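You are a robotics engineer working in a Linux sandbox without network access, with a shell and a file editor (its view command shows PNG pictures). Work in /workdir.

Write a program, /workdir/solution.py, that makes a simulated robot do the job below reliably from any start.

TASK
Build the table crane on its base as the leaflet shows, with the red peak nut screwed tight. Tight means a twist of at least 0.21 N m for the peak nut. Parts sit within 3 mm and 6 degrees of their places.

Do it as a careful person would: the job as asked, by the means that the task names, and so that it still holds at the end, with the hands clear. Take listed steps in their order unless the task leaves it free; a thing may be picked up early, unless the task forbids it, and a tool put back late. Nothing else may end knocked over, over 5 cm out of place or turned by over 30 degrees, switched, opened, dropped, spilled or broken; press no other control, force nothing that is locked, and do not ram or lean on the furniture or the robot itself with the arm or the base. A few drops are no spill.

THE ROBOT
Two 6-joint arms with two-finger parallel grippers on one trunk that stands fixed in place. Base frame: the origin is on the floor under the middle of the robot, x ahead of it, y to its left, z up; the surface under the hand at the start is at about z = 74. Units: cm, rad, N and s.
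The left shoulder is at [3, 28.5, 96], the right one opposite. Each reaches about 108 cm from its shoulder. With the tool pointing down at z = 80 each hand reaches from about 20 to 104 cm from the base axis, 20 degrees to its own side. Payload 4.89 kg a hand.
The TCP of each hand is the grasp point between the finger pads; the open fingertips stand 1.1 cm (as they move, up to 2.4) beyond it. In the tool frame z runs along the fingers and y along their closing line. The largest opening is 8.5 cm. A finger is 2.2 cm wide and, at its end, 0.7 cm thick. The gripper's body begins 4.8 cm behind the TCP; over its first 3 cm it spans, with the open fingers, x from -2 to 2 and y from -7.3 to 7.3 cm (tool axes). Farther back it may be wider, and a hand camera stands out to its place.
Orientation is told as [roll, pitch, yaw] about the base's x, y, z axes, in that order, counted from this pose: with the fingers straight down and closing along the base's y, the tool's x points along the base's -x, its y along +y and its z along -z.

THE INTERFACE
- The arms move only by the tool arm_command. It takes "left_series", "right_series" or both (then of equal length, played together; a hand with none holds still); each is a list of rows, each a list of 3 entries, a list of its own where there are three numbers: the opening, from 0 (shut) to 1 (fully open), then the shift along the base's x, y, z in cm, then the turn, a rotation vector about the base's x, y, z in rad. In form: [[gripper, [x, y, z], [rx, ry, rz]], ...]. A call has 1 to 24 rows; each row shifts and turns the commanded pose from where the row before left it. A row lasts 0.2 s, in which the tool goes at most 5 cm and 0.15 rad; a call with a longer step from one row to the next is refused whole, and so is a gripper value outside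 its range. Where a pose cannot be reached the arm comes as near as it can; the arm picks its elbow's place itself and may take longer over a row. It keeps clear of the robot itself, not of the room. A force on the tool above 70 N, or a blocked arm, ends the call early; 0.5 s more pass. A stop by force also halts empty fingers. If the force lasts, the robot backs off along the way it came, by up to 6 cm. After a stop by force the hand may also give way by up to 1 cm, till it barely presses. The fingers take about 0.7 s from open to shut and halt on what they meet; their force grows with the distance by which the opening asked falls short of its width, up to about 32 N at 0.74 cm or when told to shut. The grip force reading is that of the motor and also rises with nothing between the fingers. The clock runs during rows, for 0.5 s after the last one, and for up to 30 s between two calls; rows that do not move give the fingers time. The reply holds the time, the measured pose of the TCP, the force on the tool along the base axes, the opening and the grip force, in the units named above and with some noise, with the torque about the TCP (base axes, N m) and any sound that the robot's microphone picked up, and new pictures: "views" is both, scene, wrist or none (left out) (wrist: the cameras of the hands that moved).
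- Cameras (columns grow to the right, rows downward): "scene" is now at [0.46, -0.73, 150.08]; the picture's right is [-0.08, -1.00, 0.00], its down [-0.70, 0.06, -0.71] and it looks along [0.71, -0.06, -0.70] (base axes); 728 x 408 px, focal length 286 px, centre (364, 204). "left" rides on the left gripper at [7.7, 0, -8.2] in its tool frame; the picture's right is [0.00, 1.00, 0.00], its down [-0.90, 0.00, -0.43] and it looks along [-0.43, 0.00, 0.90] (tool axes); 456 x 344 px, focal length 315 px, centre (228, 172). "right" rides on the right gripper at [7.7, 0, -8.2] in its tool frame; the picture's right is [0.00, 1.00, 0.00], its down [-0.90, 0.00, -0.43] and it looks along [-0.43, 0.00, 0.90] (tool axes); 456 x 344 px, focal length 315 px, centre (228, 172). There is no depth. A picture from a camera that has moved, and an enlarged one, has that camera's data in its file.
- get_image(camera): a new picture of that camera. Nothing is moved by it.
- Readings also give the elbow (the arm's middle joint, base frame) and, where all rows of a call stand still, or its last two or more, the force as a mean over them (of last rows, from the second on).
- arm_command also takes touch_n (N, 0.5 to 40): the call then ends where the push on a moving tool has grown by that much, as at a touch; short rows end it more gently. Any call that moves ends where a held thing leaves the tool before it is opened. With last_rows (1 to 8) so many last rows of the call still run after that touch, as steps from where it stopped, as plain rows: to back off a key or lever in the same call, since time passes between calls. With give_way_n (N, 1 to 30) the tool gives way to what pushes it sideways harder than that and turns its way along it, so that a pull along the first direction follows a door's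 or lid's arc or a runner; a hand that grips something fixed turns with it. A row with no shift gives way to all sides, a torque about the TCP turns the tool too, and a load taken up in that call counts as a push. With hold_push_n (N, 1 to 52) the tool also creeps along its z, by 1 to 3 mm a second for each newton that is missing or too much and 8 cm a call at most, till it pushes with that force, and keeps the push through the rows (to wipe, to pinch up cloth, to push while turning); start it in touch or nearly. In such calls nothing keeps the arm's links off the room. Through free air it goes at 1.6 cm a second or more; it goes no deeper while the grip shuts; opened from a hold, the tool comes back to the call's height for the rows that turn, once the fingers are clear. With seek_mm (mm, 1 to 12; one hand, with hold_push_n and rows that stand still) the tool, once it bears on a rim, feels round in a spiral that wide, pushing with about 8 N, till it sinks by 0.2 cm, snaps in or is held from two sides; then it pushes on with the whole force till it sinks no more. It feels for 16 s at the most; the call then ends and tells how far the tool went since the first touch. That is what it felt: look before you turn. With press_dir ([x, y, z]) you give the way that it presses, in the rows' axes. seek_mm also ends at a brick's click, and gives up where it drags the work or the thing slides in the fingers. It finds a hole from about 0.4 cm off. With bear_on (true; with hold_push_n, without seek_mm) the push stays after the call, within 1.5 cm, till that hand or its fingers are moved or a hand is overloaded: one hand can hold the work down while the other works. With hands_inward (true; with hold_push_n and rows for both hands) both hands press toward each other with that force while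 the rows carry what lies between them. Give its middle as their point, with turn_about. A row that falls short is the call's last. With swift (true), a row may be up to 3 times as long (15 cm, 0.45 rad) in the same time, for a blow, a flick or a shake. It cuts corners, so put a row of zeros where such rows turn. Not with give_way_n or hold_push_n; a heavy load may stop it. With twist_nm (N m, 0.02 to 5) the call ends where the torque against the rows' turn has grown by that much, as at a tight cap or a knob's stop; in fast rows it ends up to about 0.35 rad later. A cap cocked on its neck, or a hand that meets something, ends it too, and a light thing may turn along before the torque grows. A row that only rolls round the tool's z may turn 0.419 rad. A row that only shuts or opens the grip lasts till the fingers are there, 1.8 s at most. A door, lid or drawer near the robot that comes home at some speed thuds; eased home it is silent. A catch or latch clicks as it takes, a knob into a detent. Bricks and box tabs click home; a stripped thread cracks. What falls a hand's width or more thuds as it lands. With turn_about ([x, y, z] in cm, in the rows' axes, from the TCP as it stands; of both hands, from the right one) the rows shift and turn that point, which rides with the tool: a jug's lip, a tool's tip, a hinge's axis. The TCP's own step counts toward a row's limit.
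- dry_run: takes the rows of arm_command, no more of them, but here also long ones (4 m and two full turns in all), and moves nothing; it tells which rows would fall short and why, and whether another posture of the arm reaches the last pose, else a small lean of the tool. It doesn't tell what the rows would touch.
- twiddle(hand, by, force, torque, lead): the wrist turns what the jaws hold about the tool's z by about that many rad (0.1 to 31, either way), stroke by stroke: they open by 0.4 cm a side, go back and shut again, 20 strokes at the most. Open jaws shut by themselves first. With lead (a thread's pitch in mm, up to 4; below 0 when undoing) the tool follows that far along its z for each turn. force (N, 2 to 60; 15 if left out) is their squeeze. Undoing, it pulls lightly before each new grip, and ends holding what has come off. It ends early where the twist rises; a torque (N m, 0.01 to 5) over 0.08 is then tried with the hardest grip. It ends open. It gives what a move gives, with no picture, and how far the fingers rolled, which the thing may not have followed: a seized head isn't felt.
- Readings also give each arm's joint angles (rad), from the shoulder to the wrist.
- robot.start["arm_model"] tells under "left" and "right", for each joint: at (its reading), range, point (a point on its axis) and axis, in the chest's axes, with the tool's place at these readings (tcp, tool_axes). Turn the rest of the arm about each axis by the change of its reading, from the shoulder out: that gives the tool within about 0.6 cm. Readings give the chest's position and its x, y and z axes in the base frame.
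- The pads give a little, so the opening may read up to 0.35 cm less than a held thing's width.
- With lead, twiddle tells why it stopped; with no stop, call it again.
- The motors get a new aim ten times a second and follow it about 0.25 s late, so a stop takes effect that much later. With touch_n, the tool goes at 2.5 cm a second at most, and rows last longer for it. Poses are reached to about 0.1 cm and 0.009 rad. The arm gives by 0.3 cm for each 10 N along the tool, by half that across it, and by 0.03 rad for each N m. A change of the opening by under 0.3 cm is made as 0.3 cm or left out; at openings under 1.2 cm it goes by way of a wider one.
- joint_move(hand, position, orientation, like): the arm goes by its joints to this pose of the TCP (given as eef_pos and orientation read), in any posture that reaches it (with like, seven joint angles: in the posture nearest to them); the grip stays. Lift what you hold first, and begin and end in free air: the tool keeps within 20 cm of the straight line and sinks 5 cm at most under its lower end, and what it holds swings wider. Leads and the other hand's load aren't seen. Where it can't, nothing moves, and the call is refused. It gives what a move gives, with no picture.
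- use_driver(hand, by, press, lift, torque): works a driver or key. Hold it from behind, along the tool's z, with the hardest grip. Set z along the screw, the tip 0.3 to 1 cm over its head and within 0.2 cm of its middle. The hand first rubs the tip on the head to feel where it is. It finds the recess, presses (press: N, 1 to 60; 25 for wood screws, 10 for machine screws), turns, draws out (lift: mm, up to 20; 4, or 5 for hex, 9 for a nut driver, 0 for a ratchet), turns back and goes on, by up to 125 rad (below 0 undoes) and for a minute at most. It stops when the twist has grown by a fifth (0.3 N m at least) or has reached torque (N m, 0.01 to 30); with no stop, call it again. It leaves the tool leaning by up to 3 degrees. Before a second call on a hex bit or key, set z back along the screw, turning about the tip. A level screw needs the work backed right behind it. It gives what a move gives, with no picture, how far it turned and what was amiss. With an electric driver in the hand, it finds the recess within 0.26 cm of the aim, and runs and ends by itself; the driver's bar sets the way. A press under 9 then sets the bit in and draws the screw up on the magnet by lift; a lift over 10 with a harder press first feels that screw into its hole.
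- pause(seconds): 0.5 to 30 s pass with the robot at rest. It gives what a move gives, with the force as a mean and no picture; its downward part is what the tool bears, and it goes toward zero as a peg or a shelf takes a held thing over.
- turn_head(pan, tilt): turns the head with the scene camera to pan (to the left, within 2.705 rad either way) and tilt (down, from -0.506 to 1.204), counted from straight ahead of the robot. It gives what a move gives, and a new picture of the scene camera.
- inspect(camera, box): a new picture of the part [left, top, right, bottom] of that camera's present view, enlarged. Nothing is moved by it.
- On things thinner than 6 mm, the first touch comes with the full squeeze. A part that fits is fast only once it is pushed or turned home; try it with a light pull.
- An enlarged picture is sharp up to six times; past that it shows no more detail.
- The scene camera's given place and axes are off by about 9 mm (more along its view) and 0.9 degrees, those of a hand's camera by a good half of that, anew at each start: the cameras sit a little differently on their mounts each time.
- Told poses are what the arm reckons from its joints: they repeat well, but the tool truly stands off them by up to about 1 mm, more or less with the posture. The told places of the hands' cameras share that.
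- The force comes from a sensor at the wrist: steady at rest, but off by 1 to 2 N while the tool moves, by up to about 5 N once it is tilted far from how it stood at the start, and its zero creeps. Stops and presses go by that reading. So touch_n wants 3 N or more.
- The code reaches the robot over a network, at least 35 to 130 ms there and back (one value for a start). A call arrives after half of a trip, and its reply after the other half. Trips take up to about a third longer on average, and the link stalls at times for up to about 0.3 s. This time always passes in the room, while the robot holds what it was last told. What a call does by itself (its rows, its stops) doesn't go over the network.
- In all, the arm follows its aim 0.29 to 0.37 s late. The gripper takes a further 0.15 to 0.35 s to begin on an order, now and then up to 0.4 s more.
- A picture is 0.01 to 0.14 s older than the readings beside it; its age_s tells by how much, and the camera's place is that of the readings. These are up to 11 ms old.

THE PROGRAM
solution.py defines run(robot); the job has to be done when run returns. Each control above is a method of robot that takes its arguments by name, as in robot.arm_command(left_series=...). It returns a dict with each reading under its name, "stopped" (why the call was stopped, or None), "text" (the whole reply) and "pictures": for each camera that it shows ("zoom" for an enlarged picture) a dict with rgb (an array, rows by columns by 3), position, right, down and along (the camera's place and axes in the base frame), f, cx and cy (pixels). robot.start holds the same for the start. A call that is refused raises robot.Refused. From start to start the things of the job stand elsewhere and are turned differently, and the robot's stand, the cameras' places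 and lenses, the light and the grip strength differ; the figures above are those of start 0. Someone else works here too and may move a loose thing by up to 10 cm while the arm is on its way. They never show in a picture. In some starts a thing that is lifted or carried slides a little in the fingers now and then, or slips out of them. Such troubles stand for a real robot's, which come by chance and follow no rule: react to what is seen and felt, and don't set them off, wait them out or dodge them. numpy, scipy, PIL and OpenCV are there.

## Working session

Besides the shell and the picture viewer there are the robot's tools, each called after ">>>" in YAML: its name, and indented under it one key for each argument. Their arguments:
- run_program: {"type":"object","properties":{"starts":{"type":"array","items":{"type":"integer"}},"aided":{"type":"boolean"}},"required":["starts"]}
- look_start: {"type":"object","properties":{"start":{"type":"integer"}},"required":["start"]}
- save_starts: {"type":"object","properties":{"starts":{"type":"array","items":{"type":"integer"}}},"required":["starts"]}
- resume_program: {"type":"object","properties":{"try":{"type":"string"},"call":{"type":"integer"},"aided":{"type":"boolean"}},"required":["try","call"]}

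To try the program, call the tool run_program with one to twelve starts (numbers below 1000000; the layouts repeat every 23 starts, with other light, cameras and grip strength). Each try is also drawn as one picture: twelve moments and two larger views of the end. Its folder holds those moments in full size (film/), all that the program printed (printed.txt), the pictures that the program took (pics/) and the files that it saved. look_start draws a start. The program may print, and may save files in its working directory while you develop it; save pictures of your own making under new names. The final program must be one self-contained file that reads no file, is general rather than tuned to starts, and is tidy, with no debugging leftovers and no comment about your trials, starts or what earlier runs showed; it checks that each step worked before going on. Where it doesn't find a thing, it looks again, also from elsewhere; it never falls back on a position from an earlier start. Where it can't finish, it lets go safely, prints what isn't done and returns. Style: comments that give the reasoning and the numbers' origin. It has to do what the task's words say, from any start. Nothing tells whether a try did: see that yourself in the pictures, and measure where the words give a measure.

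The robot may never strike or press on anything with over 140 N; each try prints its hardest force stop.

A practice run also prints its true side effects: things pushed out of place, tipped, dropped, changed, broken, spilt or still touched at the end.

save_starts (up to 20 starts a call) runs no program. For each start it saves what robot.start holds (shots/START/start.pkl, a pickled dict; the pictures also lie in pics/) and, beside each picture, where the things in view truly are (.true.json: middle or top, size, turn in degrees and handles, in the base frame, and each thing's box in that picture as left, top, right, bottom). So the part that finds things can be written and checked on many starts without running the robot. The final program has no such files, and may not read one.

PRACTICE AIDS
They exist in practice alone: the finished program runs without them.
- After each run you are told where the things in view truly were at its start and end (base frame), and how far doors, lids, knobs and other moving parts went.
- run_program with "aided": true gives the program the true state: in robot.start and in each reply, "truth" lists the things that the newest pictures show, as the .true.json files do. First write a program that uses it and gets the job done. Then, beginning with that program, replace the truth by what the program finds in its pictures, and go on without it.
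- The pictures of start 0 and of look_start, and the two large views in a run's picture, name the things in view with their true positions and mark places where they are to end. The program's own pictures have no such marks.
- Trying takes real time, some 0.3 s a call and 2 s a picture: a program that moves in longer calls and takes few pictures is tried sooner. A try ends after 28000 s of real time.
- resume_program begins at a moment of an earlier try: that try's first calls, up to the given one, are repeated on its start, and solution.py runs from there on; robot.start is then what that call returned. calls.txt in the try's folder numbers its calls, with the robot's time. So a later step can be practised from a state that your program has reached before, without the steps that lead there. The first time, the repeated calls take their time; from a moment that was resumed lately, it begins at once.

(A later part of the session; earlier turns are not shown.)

>>> run_program:
  starts: [2,3,5,8,10,11,13,18]
  aided: true

```text
start 2: the program ran to its end; ended at 49 s after 34 calls; force stops 0; side effects: none; picture: runs/011_start2/film.png
truly, at the start (base frame, cm): crane base middle [81.1, -1.2, 75.9], turned -82.0 degrees; ballast slab middle [83.3, 14.9, 74.8], turned 164.0 degrees; ballast slab middle [80.9, 28.6, 74.8], turned 4.0 degrees; ballast slab middle [63.8, -13.0, 74.8], turned -26.0 degrees; ballast slab middle [67.1, -2.7, 74.8], turned 66.0 degrees; mast section middle [78.4, -36.7, 77.3], turned 9.0 degrees; mast section middle [67.6, -26.8, 77.3], turned 164.0 degrees; mast section middle [76.6, -29.2, 77.3], turned 31.0 degrees; slewing deck middle [82.0, -16.5, 76.7], turned 9.0 degrees; crane jib middle [92.8, -7.4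, 75.1], turned -92.0 degrees; crane cab middle [87.1, -25.3, 75.5], turned -66.0 degrees; counterweight middle [93.7, 16.8, 75.5], turned -78.0 degrees; counterweight middle [100.0, 16.2, 75.5], turned -132.0 degrees; crane winch middle [74.4, 15.4, 75.5], turned 63.0 degrees; hook block middle [91.6, -41.2, 74.9], turned 170.0 degrees; peak nut middle [65.9, -36.0, 75.3], turned -36.0 degrees
truly, at the end (base frame, cm): crane base middle [81.1, -1.2, 75.9], turned -82.0 degrees; ballast slab middle [83.3, 14.9, 74.8], turned 164.0 degrees; ballast slab middle [80.9, 28.6, 74.8], turned 4.0 degrees; ballast slab middle [63.8, -13.0, 74.8], turned -26.0 degrees; ballast slab middle [67.1, -2.7, 74.8], turned 66.0 degrees; slewing deck middle [82.0, -16.5, 76.7], turned 9.0 degrees; crane jib middle [92.8, -7.4, 75.1], turned -92.0 degrees; counterweight middle [93.7, 16.8, 75.5], turned -78.0 degrees; counterweight middle [100.0, 16.2, 75.5], turned -132.0 degrees; crane winch middle [74.4, 15.4, 75.5], turned 63.0 degrees; table crane leaflet middle [108.5, -13.0, 87.3], turned -88.0 degrees

start 3: the program ran to its end; ended at 49 s after 34 calls; force stops 0; side effects: none; picture: runs/011_start3/film.png
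truly, at the start (base frame, cm): crane base middle [82.6, -3.9, 75.9], turned -83.0 degrees; ballast slab middle [64.8, 30.0, 74.8], turned -73.0 degrees; ballast slab middle [65.0, 21.8, 74.8], turned -86.0 degrees; ballast slab middle [80.0, 27.5, 74.8], turned 68.0 degrees; ballast slab middle [74.1, 12.3, 74.8], turned 173.0 degrees; mast section middle [84.1, -40.3, 77.3], turned -36.0 degrees; mast section middle [93.5, -19.0, 77.3], turned 95.0 degrees; mast section middle [74.4, -39.4, 77.3], turned -142.0 degrees; slewing deck middle [71.1, -24.3, 76.7], turned 141.0 degrees; crane jib middle [98.3, 10.4, 75.1], turned 91.0 degrees; crane cab middle [85.9, -19.1, 75.5], turned 130.0 degrees; counterweight middle [94.9, 32.9, 75.5], turned 131.0 degrees; counterweight middle [83.0, 12.6, 75.5], turned -44.0 degrees; crane winch middle [89.4, 28.1, 75.5], turned 40.0 degrees; hook block middle [68.0, 2.3, 74.9], turned -2.0 degrees; peak nut middle [66.7, -36.6, 75.3], turned 25.0 degrees
truly, at the end (base frame, cm): crane base middle [82.6, -3.9, 75.9], turned -83.0 degrees; ballast slab middle [64.8, 30.0, 74.8], turned -73.0 degrees; ballast slab middle [65.0, 21.8, 74.8], turned -86.0 degrees; ballast slab middle [80.0, 27.5, 74.8], turned 68.0 degrees; ballast slab middle [74.1, 12.3, 74.8], turned 173.0 degrees; mast section middle [93.5, -19.0, 77.3], turned 95.0 degrees; slewing deck middle [71.1, -24.3, 76.7], turned 141.0 degrees; crane jib middle [98.3, 10.4, 75.1], turned 91.0 degrees; crane cab middle [85.9, -19.1, 75.5], turned 130.0 degrees; counterweight middle [94.9, 32.9, 75.5], turned 131.0 degrees; counterweight middle [83.0, 12.6, 75.5], turned -44.0 degrees; crane winch middle [89.4, 28.1, 75.5], turned 40.0 degrees; hook block middle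 [68.0, 2.3, 74.9], turned -2.0 degrees; table crane leaflet middle [114.4, 3.1, 87.3], turned -90.0 degrees

start 5: the program ran to its end; ended at 49 s after 34 calls; force stops 0; side effects: none; picture: runs/011_start5/film.png
truly, at the start (base frame, cm): crane base middle [65.9, -2.3, 75.9], turned -88.0 degrees; ballast slab middle [67.6, 15.8, 74.8], turned 169.0 degrees; ballast slab middle [79.3, 15.0, 74.8], turned 85.0 degrees; ballast slab middle [68.4, 41.6, 74.8], turned 59.0 degrees; ballast slab middle [77.4, 25.1, 74.8], turned -168.0 degrees; mast section middle [66.1, -39.0, 77.3], turned 97.0 degrees; mast section middle [102.1, -24.1, 77.3], turned 107.0 degrees; mast section middle [93.6, -26.1, 77.3], turned 110.0 degrees; slewing deck middle [92.8, -12.4, 76.7], turned -157.0 degrees; crane jib middle [93.9, 18.7, 75.1], turned 86.0 degrees; crane cab middle [78.0, -8.7, 75.5], turned -50.0 degrees; counterweight middle [65.9, 26.3, 75.5], turned -154.0 degrees; counterweight middle [101.1, 38.2, 75.5], turned 29.0 degrees; crane winch middle [59.6, 43.1, 75.5], turned -136.0 degrees; hook block middle [83.4, -18.8, 74.9], turned 82.0 degrees; peak nut middle [81.5, 1.2, 75.3], turned 44.0 degrees
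truly, at the end (base frame, cm): crane base middle [65.9, -2.3, 75.9], turned -88.0 degrees; ballast slab middle [67.6, 15.8, 74.8], turned 169.0 degrees; ballast slab middle [79.3, 15.0, 74.8], turned 85.0 degrees; ballast slab middle [68.4, 41.6, 74.8], turned 59.0 degrees; ballast slab middle [77.4, 25.1, 74.8], turned -168.0 degrees; mast section middle [66.1, -39.0, 77.3], turned 97.0 degrees; mast section middle [102.1, -24.1, 77.3], turned 107.0 degrees; mast section middle [93.6, -26.1, 77.3], turned 110.0 degrees; slewing deck middle [92.8, -12.4, 76.7], turned -157.0 degrees; crane jib middle [93.9, 18.7, 75.1], turned 86.0 degrees; crane cab middle [78.0, -8.7, 75.5], turned -50.0 degrees; counterweight middle [65.9, 26.3, 75.5], turned -154.0 degrees; counterweight middle [101.1, 38.2, 75.5], turned 29.0 degrees; crane winch middle [59.6, 43.1, 75.5], turned -136.0 degrees; hook block middle [83.4, -18.8, 74.9], turned 82.0 degrees; peak nut middle [81.5, 1.2, 75.3], turned 44.0 degrees

start 8: the program ran to its end; ended at 49 s after 34 calls; force stops 0; side effects: none; picture: runs/011_start8/film.png
truly, at the start (base frame, cm): crane base middle [80.7, 4.0, 75.9], turned -178.0 degrees; ballast slab middle [65.7, 33.9, 74.8], turned 16.0 degrees; ballast slab middle [65.8, -2.8, 74.8], turned 145.0 degrees; ballast slab middle [63.1, 18.7, 74.8], turned -155.0 degrees; ballast slab middle [66.1, 52.1, 74.8], turned 144.0 degrees; mast section middle [82.5, -15.3, 77.3], turned 178.0 degrees; mast section middle [100.6, -14.9, 77.3], turned 161.0 degrees; mast section middle [77.2, -35.2, 77.3], turned -151.0 degrees; slewing deck middle [71.1, -14.0, 76.7], turned -81.0 degrees; crane jib middle [93.1, 12.8, 75.1], turned -91.0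 degrees; crane cab middle [75.4, -22.6, 75.5], turned 25.0 degrees; counterweight middle [76.5, 31.4, 75.5], turned 9.0 degrees; counterweight middle [77.1, 37.3, 75.5], turned 17.0 degrees; crane winch middle [88.4, 34.7, 75.5], turned 4.0 degrees; hook block middle [95.1, -27.7, 74.9], turned 11.0 degrees; peak nut middle [90.0, -13.1, 75.3], turned -43.0 degrees
truly, at the end (base frame, cm): crane base middle [80.7, 4.0, 75.9], turned -178.0 degrees; ballast slab middle [65.7, 33.9, 74.8], turned 16.0 degrees; ballast slab middle [65.8, -2.8, 74.8], turned 145.0 degrees; ballast slab middle [63.1, 18.7, 74.8], turned -155.0 degrees; ballast slab middle [66.1, 52.1, 74.8], turned 144.0 degrees; mast section middle [82.5, -15.3, 77.3], turned 178.0 degrees; mast section middle [100.6, -14.9, 77.3], turned 161.0 degrees; slewing deck middle [71.1, -14.0, 76.7], turned -81.0 degrees; crane jib middle [93.1, 12.8, 75.1], turned -91.0 degrees; counterweight middle [76.5, 31.4, 75.5], turned 9.0 degrees; counterweight middle [77.1, 37.3, 75.5], turned 17.0 degrees; crane winch middle [88.4, 34.7, 75.5], turned 4.0 degrees; peak nut middle [90.0, -13.1, 75.3], turned -43.0 degrees; table crane leaflet middle [112.4, 14.8, 87.3], turned -85.0 degrees

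start 10: the program ran to its end; ended at 50 s after 34 calls; force stops 0; side effects: none; picture: runs/011_start10/film.png
truly, at the start (base frame, cm): crane base middle [89.0, 5.7, 75.9], turned -175.0 degrees; ballast slab middle [68.8, 2.0, 74.8], turned -20.0 degrees; ballast slab middle [79.6, 45.7, 74.8], turned -168.0 degrees; ballast slab middle [98.3, 21.5, 74.8], turned -91.0 degrees; ballast slab middle [80.0, 26.1, 74.8], turned -175.0 degrees; mast section middle [81.0, -39.5, 77.3], turned 15.0 degrees; mast section middle [77.0, -17.0, 77.3], turned 172.0 degrees; mast section middle [70.9, -9.4, 77.3], turned 136.0 degrees; slewing deck middle [73.5, -28.9, 76.7], turned 156.0 degrees; crane jib middle [101.5, -20.8, 75.1], turned 92.0 degrees; crane cab middle [86.5, -32.2, 75.5], turned -143.0 degrees; counterweight middle [71.3, 35.9, 75.5], turned -174.0 degrees; counterweight middle [72.6, 10.0, 75.5], turned -102.0 degrees; crane winch middle [94.0, 27.9, 75.5], turned 11.0 degrees; hook block middle [87.3, -10.0, 74.9], turned -167.0 degrees; peak nut middle [92.9, -11.6, 75.3], turned -1.0 degrees
truly, at the end (base frame, cm): crane base middle [89.0, 5.7, 75.9], turned -175.0 degrees; ballast slab middle [68.8, 2.0, 74.8], turned -20.0 degrees; ballast slab middle [79.6, 45.7, 74.8], turned -168.0 degrees; ballast slab middle [98.3, 21.5, 74.8], turned -91.0 degrees; ballast slab middle [80.0, 26.1, 74.8], turned -175.0 degrees; mast section middle [77.0, -17.0, 77.3], turned 172.0 degrees; mast section middle [70.9, -9.4, 77.3], turned 136.0 degrees; crane jib middle [101.5, -20.8, 75.1], turned 92.0 degrees; counterweight middle [71.3, 35.9, 75.5], turned -174.0 degrees; counterweight middle [72.6, 10.0, 75.5], turned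 -102.0 degrees; crane winch middle [94.0, 27.9, 75.5], turned 11.0 degrees; hook block middle [87.3, -10.0, 74.9], turned -167.0 degrees; peak nut middle [92.9, -11.6, 75.3], turned -1.0 degrees; table crane leaflet middle [119.4, 7.0, 87.3], turned -92.0 degrees

start 11: the program ran to its end; ended at 52 s after 34 calls; force stops 0; side effects: none; picture: runs/011_start11/film.png
truly, at the start (base frame, cm): crane base middle [77.7, -3.0, 75.9], turned -96.0 degrees; ballast slab middle [62.7, -9.1, 74.8], turned 59.0 degrees; ballast slab middle [70.9, 17.9, 74.8], turned 2.0 degrees; ballast slab middle [80.0, 20.1, 74.8], turned -60.0 degrees; ballast slab middle [65.5, 3.5, 74.8], turned 177.0 degrees; mast section middle [65.9, -19.1, 77.3], turned 25.0 degrees; mast section middle [76.2, -19.8, 77.3], turned 13.0 degrees; mast section middle [70.5, -53.2, 77.3], turned 65.0 degrees; slewing deck middle [81.0, -48.0, 76.7], turned 31.0 degrees; crane jib middle [91.9, -8.0, 75.1], turned -104.0 degrees; crane cab middle [77.5, -34.3, 75.5], turned 131.0 degrees; counterweight middle [63.0, 18.7, 75.5], turned 80.0 degrees; counterweight middle [59.6, 11.1, 75.5], turned 68.0 degrees; crane winch middle [64.5, 31.6, 75.5], turned -33.0 degrees; hook block middle [67.8, -33.9, 74.9], turned -76.0 degrees; peak nut middle [69.1, -39.9, 75.3], turned 21.0 degrees
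truly, at the end (base frame, cm): crane base middle [77.7, -3.0, 75.9], turned -96.0 degrees; ballast slab middle [62.7, -9.1, 74.8], turned 59.0 degrees; ballast slab middle [70.9, 17.9, 74.8], turned 2.0 degrees; ballast slab middle [80.0, 20.1, 74.8], turned -60.0 degrees; ballast slab middle [65.5, 3.5, 74.8], turned 177.0 degrees; mast section middle [65.9, -19.1, 77.3], turned 25.0 degrees; mast section middle [76.2, -19.8, 77.3], turned 13.0 degrees; crane jib middle [91.9, -8.0, 75.1], turned -104.0 degrees; counterweight middle [63.0, 18.7, 75.5], turned 80.0 degrees; counterweight middle [59.6, 11.1, 75.5], turned 68.0 degrees; crane winch middle [64.5, 31.6, 75.5], turned -33.0 degrees; table crane leaflet middle [112.4, -15.6, 87.3], turned -85.0 degrees

start 13: the program ran to its end; ended at 50 s after 34 calls; force stops 0; side effects: none; picture: runs/011_start13/film.png
truly, at the start (base frame, cm): crane base middle [75.8, -5.2, 75.9], turned 178.0 degrees; ballast slab middle [70.0, 9.3, 74.8], turned 23.0 degrees; ballast slab middle [71.3, 19.6, 74.8], turned 99.0 degrees; ballast slab middle [61.5, -5.8, 74.8], turned -157.0 degrees; ballast slab middle [68.6, 38.5, 74.8], turned 46.0 degrees; mast section middle [84.3, -19.6, 77.3], turned 69.0 degrees; mast section middle [95.4, -17.1, 77.3], turned -30.0 degrees; mast section middle [70.6, -19.6, 77.3], turned -99.0 degrees; slewing deck middle [72.5, -43.0, 76.7], turned 39.0 degrees; crane jib middle [94.4, 5.2, 75.1], turned -77.0 degrees; crane cab middle [95.1, -28.8, 75.5], turned 25.0 degrees; counterweight middle [82.6, 18.5, 75.5], turned -146.0 degrees; counterweight middle [82.4, 26.0, 75.5], turned -127.0 degrees; crane winch middle [76.9, 14.2, 75.5], turned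 -2.0 degrees; hook block middle [61.5, -42.0, 74.9], turned -64.0 degrees; peak nut middle [90.6, -38.4, 75.3], turned -141.0 degrees
truly, at the end (base frame, cm): crane base middle [75.8, -5.2, 75.9], turned 178.0 degrees; ballast slab middle [70.0, 9.3, 74.8], turned 23.0 degrees; ballast slab middle [71.3, 19.6, 74.8], turned 99.0 degrees; ballast slab middle [61.5, -5.8, 74.8], turned -157.0 degrees; ballast slab middle [68.6, 38.5, 74.8], turned 46.0 degrees; mast section middle [84.3, -19.6, 77.3], turned 69.0 degrees; mast section middle [95.4, -17.1, 77.3], turned -30.0 degrees; mast section middle [70.6, -19.6, 77.3], turned -99.0 degrees; crane jib middle [94.4, 5.2, 75.1], turned -77.0 degrees; crane cab middle [95.1, -28.8, 75.5], turned 25.0 degrees; counterweight middle [82.6, 18.5, 75.5], turned -146.0 degrees; counterweight middle [82.4, 26.0, 75.5], turned -127.0 degrees; crane winch middle [76.9, 14.2, 75.5], turned -2.0 degrees; table crane leaflet middle [113.0, -2.7, 87.3], turned -96.0 degrees

start 18: the program ran to its end; ended at 51 s after 34 calls; force stops 0; side effects: none; picture: runs/011_start18/film.png
truly, at the start (base frame, cm): crane base middle [80.2, -12.9, 75.9], turned -85.0 degrees; ballast slab middle [65.3, 2.4, 74.8], turned -55.0 degrees; ballast slab middle [74.3, 21.9, 74.8], turned 22.0 degrees; ballast slab middle [75.6, 3.9, 74.8], turned 13.0 degrees; ballast slab middle [93.5, 22.6, 74.8], turned -2.0 degrees; mast section middle [94.9, -41.5, 77.3], turned 22.0 degrees; mast section middle [63.4, -19.5, 77.3], turned 161.0 degrees; mast section middle [65.7, -29.0, 77.3], turned 167.0 degrees; slewing deck middle [63.5, -8.0, 76.7], turned 131.0 degrees; crane jib middle [91.3, -14.9, 75.1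], turned -90.0 degrees; crane cab middle [84.0, -31.0, 75.5], turned 61.0 degrees; counterweight middle [100.0, -1.9, 75.5], turned 170.0 degrees; counterweight middle [66.3, 15.4, 75.5], turned 119.0 degrees; crane winch middle [86.9, 6.0, 75.5], turned -5.0 degrees; hook block middle [99.4, -16.9, 74.9], turned -169.0 degrees; peak nut middle [69.2, -34.6, 75.3], turned 180.0 degrees
truly, at the end (base frame, cm): crane base middle [80.2, -12.9, 75.9], turned -85.0 degrees; ballast slab middle [65.3, 2.4, 74.8], turned -55.0 degrees; ballast slab middle [74.3, 21.9, 74.8], turned 22.0 degrees; ballast slab middle [75.6, 3.9, 74.8], turned 13.0 degrees; ballast slab middle [93.5, 22.6, 74.8], turned -2.0 degrees; mast section middle [94.9, -41.5, 77.3], turned 22.0 degrees; mast section middle [63.4, -19.5, 77.3], turned 161.0 degrees; mast section middle [65.7, -29.0, 77.3], turned 167.0 degrees; slewing deck middle [63.5, -8.0, 76.7], turned 131.0 degrees; crane jib middle [91.3, -14.9, 75.1], turned -90.0 degrees; crane cab middle [84.0, -31.0, 75.5], turned 61.0 degrees; counterweight middle [100.0, -1.9, 75.5], turned 170.0 degrees; counterweight middle [66.3, 15.4, 75.5], turned 119.0 degrees; crane winch middle [86.9, 6.0, 75.5], turned -5.0 degrees; hook block middle [99.4, -16.9, 74.9], turned -169.0 degrees; peak nut middle [69.2, -34.6, 75.3], turned 180.0 degrees
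```

```bash
cd /workdir && ls && ls src dev runs && wc -l src/* && cat build.sh && cat src/a_head.py src/b_kit.py
```

```text
build.sh
dev
pics
runs
shots
solution.py
src
start0
tr.py
dev:
__pycache__
cal1.pkl
crane.py
ex.py
fit0.py
fit1.pkl
fit19.pkl
fit2.pkl
geo.py
models0.py
rec.py
sheet.py
show.py
t1.py
t2.py
truth.py
xlib.py

runs:
002_start0
003_start0
004_start0
005_start1
006_start19
007_start1
008_start1
009_start24
009_start47
010_start47
011_start10
011_start11
011_start13
011_start18
011_start2
011_start3
011_start5
011_start8

src:
a_head.py
b_kit.py
c_body.py
d_world.py
e_hand.py
f_plan.py
   93 src/a_head.py
  196 src/b_kit.py
  143 src/c_body.py
   56 src/d_world.py
   80 src/e_hand.py
  230 src/f_plan.py
  798 total
#!/bin/bash
# joins the sections into one program
cat /workdir/src/[a-z]_*.py > /workdir/dev/crane.py
"""Builds the table crane.

The hand cameras find the parts by fitting measured models of them to the
pictures.  A planner picks hand, grip and way for each part, and sets a part
down for a new grip where one grip can't serve both ends.  Each part is looked
at before it is taken, in the hand above its place, and again once it is there.

Units are cm, rad and N.  A pose is a 4 x 4 matrix in the robot's base frame.
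"""
import itertools
import math

import cv2
import numpy as np
from scipy.optimize import least_squares
from scipy.spatial import ConvexHull
from scipy.spatial.transform import Rotation

UP = np.array([0., 0., 1.])
DEG = math.pi / 180


class Trouble(Exception):
    """A step went wrong; the text says how."""


# ------------------------------------------------------------ rigid motions

def unit(v):
    v = np.asarray(v, float)
    return v / np.maximum(np.linalg.norm(v, axis=-1, keepdims=True), 1e-12)


def length(v):
    return float(np.linalg.norm(v))


def turn(vector):
    """Rotation matrix of a rotation vector (or of a stack of them)."""
    return Rotation.from_rotvec(vector).as_matrix()


def turn_vector(R):
    return Rotation.from_matrix(R).as_rotvec()


def pose(p=(0, 0, 0), R=np.eye(3)):
    p, R = np.asarray(p, float), np.asarray(R, float)
    T = np.zeros(np.broadcast_shapes(p.shape[:-1], R.shape[:-2]) + (4, 4))
    T[..., :3, :3], T[..., :3, 3], T[..., 3, 3] = R, p, 1
    return T


def spin(angle):
    """Pose (or stack of poses) turned about z."""
    return pose(R=turn(np.multiply.outer(angle, UP)))


def inverse(T):
    R = np.swapaxes(T[..., :3, :3], -1, -2)
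    return pose(-(R @ T[..., :3, 3:])[..., 0], R)


def apply(T, points):
    return np.asarray(points) @ np.swapaxes(T[..., :3, :3], -1, -2) + T[..., None, :3, 3]


def shifted(T, d):
    return pose(T[..., :3, 3] + d, T[..., :3, :3])


def turned_about(T, point, R):
    return pose(point) @ pose(R=R) @ pose(-np.asarray(point)) @ T


def apart(A, B):
    """Distance and angle between two poses."""
    return length(A[:3, 3] - B[:3, 3]), length(turn_vector(A[:3, :3].T @ B[:3, :3]))


def lean(T):
    """Angle between a pose's z axis and the vertical."""
    return np.arccos(np.clip(T[..., 2, 2], -1, 1))


def swing(a, b):
    """The least rotation that takes the unit vector a to b."""
    axis = np.cross(a, b)
    if length(axis) < 1e-9:
        axis = np.cross(a, [.6, .8, 0])
    return turn(unit(axis) * math.acos(np.clip(np.dot(a, b), -1, 1)))


# ------------------------------------------------------------------ the kit

def outline(a, b, r, z):
    """Corners of a rectangle with half sides a, b and corner radius r, at height z."""
    if r >= max(a, b):
        t = (np.arange(24) + .5) * math.pi / 12
        xy = r * np.c_[np.cos(t), np.sin(t)]
    else:
        xy = []
        for k, (sx, sy) in enumerate([(1, 1), (-1, 1), (-1, -1), (1, -1)]):
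            t = (k + np.linspace(0, 1, 4 if r else 1)) * math.pi / 2
            xy.append(np.c_[sx * (a - r) + r * np.cos(t), sy * (b - r) + r * np.sin(t)])
        xy = np.vstack(xy)
    return np.c_[xy, np.full(len(xy), float(z))]


def block(z0, z1, a, b, r=0.):
    return [(z0, a, b, r), (z1, a, b, r)]


def lathe(*rings):
    return [(z, r, r, r) for z, r in rings]


def spread(half, step):
    """Evenly spread values from -half to half, at most step apart."""
    return np.linspace(-half, half, int(math.ceil(2 * half / step - 1e-6)) + 1)


def grid(*axes):
    return np.array(list(itertools.product(*axes)), float)


class Shape:
    """A kind of part: edges and colours for the cameras, solids and grips for the planner."""

    def __init__(self, name, turns, colour, step=.15):
        self.name, self.colour, self.step = name, colour, step
        # The turns about z that leave the part looking and fitting the same.
        self.alike = spin(np.arange(turns) * 2 * math.pi / turns)
        self.round = turns > 4
        self.edges, self.skin, self.hulls, self.prisms = [], [], [], []
        self.balls, self.corners, self.faces = [], [], []

    def line(self, a, b, n1, n2, sharp):
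        """Sample points of an edge between two faces with the normals n1 and n2."""
        size = length(b - a)
        n = max(1, round(size / self.step))
        for t in (np.arange(n) + .5) / n:
            self.edges.append(np.r_[a + t * (b - a), (b - a) / size, n1, n2, sharp, size / n])

    def body(self, profile, at=(0, 0), colour=None, drawn=True, opaque=True):
        """A convex piece; profile lists (z, half x, half y, corner radius) from below."""
        rings = [outline(a, b, r, z) + [*at, 0] for z, a, b, r in profile]
        sides = [unit(np.cross(np.roll(lo, -1, 0) - lo, hi - lo)) for lo, hi in zip(rings, rings[1:])]
        m = len(rings[0])
        if drawn:
            normals = [np.tile(-UP, (m, 1))] + sides + [np.tile(UP, (m, 1))]
            for k, i in itertools.product(range(len(rings)), range(m)):
                self.line(rings[k][i], rings[k][(i + 1) % m], normals[k][i], normals[k + 1][i], True)
                if k:
                    self.line(rings[k - 1][i], rings[k][i], sides[k - 1][i - 1], sides[k - 1][i], m == 4)
        z0, z1 = profile[0][0], profile[-1][0]
        _, a, b, r = max(profile, key=lambda ring: ring[1])
        half, middle = np.array([a, b, (z1 - z0) / 2]), np.array([*at, (z0 + z1) / 2])
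        self.prisms.append(np.r_[middle, half, r])
        self.corners += rings
        # Balls that fill the piece stand for it while it is carried.
        size = min(half.min(), .7)
        for p in grid(*[spread(h - size, 1.) for h in half]):
            if prism_distance(p, half, r) < -.6 * size:
                self.balls.append(np.r_[middle + p, size + .1])
        if opaque:
            planes = np.unique(ConvexHull(np.vstack(rings)).equations.round(5), axis=0)
            self.hulls.append((planes, middle, length(half)))
            self.paint(planes, middle, half, colour or self.colour)
        return self

    def paint(self, planes, middle, half, colour):
        """Points on a piece's surface, each with its normal and its colour."""
        inner = [spread(max(h - .2, 0), 3.5 * self.step) for h in half]
        for axis, sign in itertools.product(range(3), (-1, 1)):
            out = sign * np.eye(3)[axis]
            points = middle + grid(*[[0] if k == axis else inner[k] for k in range(3)])
            depth, rate = -(points @ planes[:, :3].T + planes[:, 3]), planes[:, :3] @ out
            way = np.where(rate > 1e-6, depth / np.maximum(rate, 1e-6), np.inf)
            for p, inside, w in zip(points, depth.min(1) > 0, way):
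                if inside:
                    self.skin.append(np.r_[p + w.min() * out, planes[w.argmin(), :3], COLOURS.index(colour)])

    def rim(self, z, a, b, r, at=(0, 0), normal=UP):
        """The edge of a hole or a mark in a level face."""
        ring = outline(a, b, r, z) + [*at, 0]
        for p, q in zip(ring, np.roll(ring, -1, 0)):
            self.line(p, q, normal, normal, True)
        return self

    def face(self, axis, middle, half, cost=0.):
        """A block (middle, half sizes) that the pads may take across the given axis."""
        self.faces.append((axis, np.array(middle, float), np.array(half, float), cost))
        return self

    def finish(self, weight_at, *downs):
        """downs: for each way in which the part can lie, its direction that then points down; the usual one first."""
        self.edges, self.skin = np.array(self.edges), np.array(self.skin)
        self.prisms, self.balls = np.array(self.prisms), np.array(self.balls)
        corners = np.vstack(self.corners)
        self.corners = corners[ConvexHull(corners).vertices]
        self.middle = np.array(weight_at, float)
        self.radius = np.linalg.norm(self.corners - self.middle, axis=1).max()
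        self.grips = list_grips(self)
        self.rests = [pose((self.corners @ down).max() * UP, swing(down, -UP)) for down in unit(downs)]
        return self


def prism_distance(p, half, r):
    """Signed distance of points from an upright block with corner radius r, centred on 0."""
    q = np.abs(p) - half
    qx, qy, qz = q[..., 0] + r, q[..., 1] + r, q[..., 2]
    side = np.hypot(np.maximum(qx, 0), np.maximum(qy, 0)) + np.minimum(np.maximum(qx, qy), 0) - r
    return np.hypot(np.maximum(side, 0), np.maximum(qz, 0)) + np.minimum(np.maximum(side, qz), 0)


COLOURS = ['orange', 'red', 'yellow', 'blue', 'stone', 'white', 'dark', 'any']


def make_kit():
    """The kit's parts, as measured in close-ups.  Each origin lies where the part bears on the one below."""
    x, y = np.eye(3)[:2]

    def spigot(z):
        return block(z, z + 1, 1.5, 1.5, .2) + [(z + 1.2, 1.3, 1.3, .1)]

    base = Shape('base', 1, 'dark', .25).body(block(0, 1, 8, 6.5, .6))
    base.body(block(1, 1.6, 2.2, 2.2, .2), colour='orange').body(spigot(1.6), colour='orange')
    for at in grid((-5.8, 5.8), (-2.8, 2.8)):
        base.body(lathe((1, .3), (3.65, .3), (3.8, .2)), at, 'any')
    base.rim(1.01, 3.2, .15, 0, (0, -6.2))
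    base.face(0, (0, 0, 2.2), (1.5, 1.3, .4)).face(1, (0, 0, 2.2), (1.3, 1.5, .4)).finish((0, 0, .6), -UP)

    slab = Shape('slab', 2, 'stone').body(block(0, 1.6, 1.8, 4.5, .25))
    for at in ((0, -2.8), (0, 2.8)):
        slab.rim(0, .34, .34, .34, at, -UP).rim(1.6, .34, .34, .34, at)
    slab.face(0, (0, 0, .8), (1.8, 4.2, .8)).face(2, (0, 0, .8), (1.8, 4.2, .8), .5).finish((0, 0, .8), -UP, x, y)

    mast = Shape('mast', 4, 'orange').body(block(0, 5.4, 2.2, 2.2, .2)).body(spigot(5.4))
    mast.face(0, (0, 0, 3.9), (2.2, 2, 1.5)).finish((0, 0, 3), -UP, x, UP)

    deck = Shape('deck', 1, 'dark').body(block(0, 1.3, 2.2, 2.2, .2)).body(lathe((1.3, 2.68), (1.7, 2.68)))
    deck.body(block(1.8, 2.3, 2.2, 3.8, .1), (0, -1.6))
    deck.body(lathe((2.3, .4), (5.35, .4), (5.5, .3)), colour='any')
    deck.body(lathe((2.3, .3), (3.7, .3), (3.8, .2)), (-1.4, 0), 'any')
    deck.body(block(2.3, 3.15, .7, .7, .15) + [(3.3, .55, .55, .1)], (0, -3.9))
    deck.face(0, (0, 0, 1.5), (2.68, .6, .2))
    deck.finish((0, -.5, 1.6), -UP, (.94, 0, -.33), (-.94, 0, -.33), (0, .94, -.33),
                (.86, 0, .51), (-.86, 0, .51), (0, .85, .53), (0, -.47, .88))

    jib = Shape('jib', 1, 'orange', .2).body(block(0, 2.2, 2.2, 1.5))
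    jib.body(block(0, .4, 4.8, 1.8), (-7, 0)).body(block(.4, 1.2, 4, 1.8), (-7.8, 0))
    jib.body(block(0, 2.2, .2, 1.3), (15.9, 0)).body(block(0, 1, 1.5, 1.4), (17.5, 0))
    for side, z in ((-1.1, .15), (1.1, .15), (0, 2.05)):
        jib.body(block(z - .15, z + .15, 6.75, .15), (8.95, side))
    jib.body(block(0, 1.5, 6.75, .9), (8.95, 0), drawn=False, opaque=False)
    jib.rim(1.2, 1.55, 1.35, 0, (-5.7, 0)).rim(1.2, .65, 1.45, 0, (-8.95, 0)).rim(1.2, .65, 1.45, 0, (-10.75, 0))
    jib.rim(2.2, .45, .45, .45).rim(2.2, .34, .34, .34, (-1.4, 0)).rim(1, .8, .8, .8, (17.5, 0))
    jib.face(1, (0, 0, 1.1), (2.2, 1.5, 1.1)).finish((.5, 0, .8), -UP, y, -y, UP)

    nut = Shape('nut', 24, 'red', .1).body(lathe((0, .87), (.5, .87))).body(lathe((.5, 1.39), (1.6, 1.39)))
    nut.body(block(1.6, 3.6, .7, .7, .2), drawn=False, opaque=False)
    nut.body(lathe((3.6, 1), (3.8, 1), (4.4, .2))).rim(0, .45, .45, .45, normal=-UP)
    nut.face(1, (0, 0, 1.05), (.3, 1.39, .55)).finish((0, 0, 1.7), (.98, 0, .18), -UP)

    hook = Shape('hook', 24, 'yellow', .1).body(lathe((0, 1.2), (1.5, 1.2), (1.6, 1.1)))
    hook.body(lathe((-.9, .55), (-.7, .75), (0, .75))).body(lathe((-2.6, .11), (-.9, .11)), colour='any')
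    hook.body(lathe((-3.8, .35), (-3.6, .55), (-2.8, .55), (-2.6, .35)))
    hook.body(lathe((-5, .5), (-3.8, .5)), drawn=False, opaque=False)
    hook.face(1, (0, 0, .95), (.3, 1.2, .53)).finish((0, 0, .1), (.98, 0, -.17), UP)

    winch = Shape('winch', 2, 'blue', .1).body([(0, 1.4, 1.2, .1)] + block(.1, 1.2, 1.5, 1.3, .2))
    for side in (-1.15, 1.15):
        winch.body(block(1.2, 2.9, 1.1, .15) + [(3, 1.02, .07, 0)], (0, side))
    winch.body(block(1.3, 2.8, .7, 1), colour='any', drawn=False)
    winch.face(1, (0, 0, 2.1), (1.1, 1.3, .9)).finish((0, 0, 1.3), -UP, y, (.97, 0, .23), UP)

    cab = Shape('cab', 2, 'white', .1).body(block(0, 2.9, 1.5, 1.4, .25) + [(3, 1.42, 1.32, .17)])
    cab.face(0, (0, 0, 1.9), (1.5, 1.15, 1)).face(1, (0, 0, 1.9), (1.25, 1.4, 1)).finish((0, 0, 1.5), -UP, x, y, UP)

    weight = Shape('counterweight', 2, 'stone', .1)
    weight.body([(0, .5, 1.3, .05)] + block(.1, 2.93, .6, 1.4, .1) + [(3, .53, 1.33, .05)])
    weight.face(1, (0, 0, 2), (.5, 1.4, .9)).face(0, (0, 0, 2), (.6, 1.3, .9), .2).finish((0, 0, 1.5), -UP, x, y, UP)

    # The hook's stand is screwed to the table.
    stand = Shape('stand', 4, 'dark').body(block(0, 5.3, 2, 2, .4)).rim(5.3, .85, .85, .85).finish((0, 0, 2.65), -UP)
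    return {s.name: s for s in (base, jib, deck, stand, mast, slab, cab, winch, nut, hook, weight)}
```

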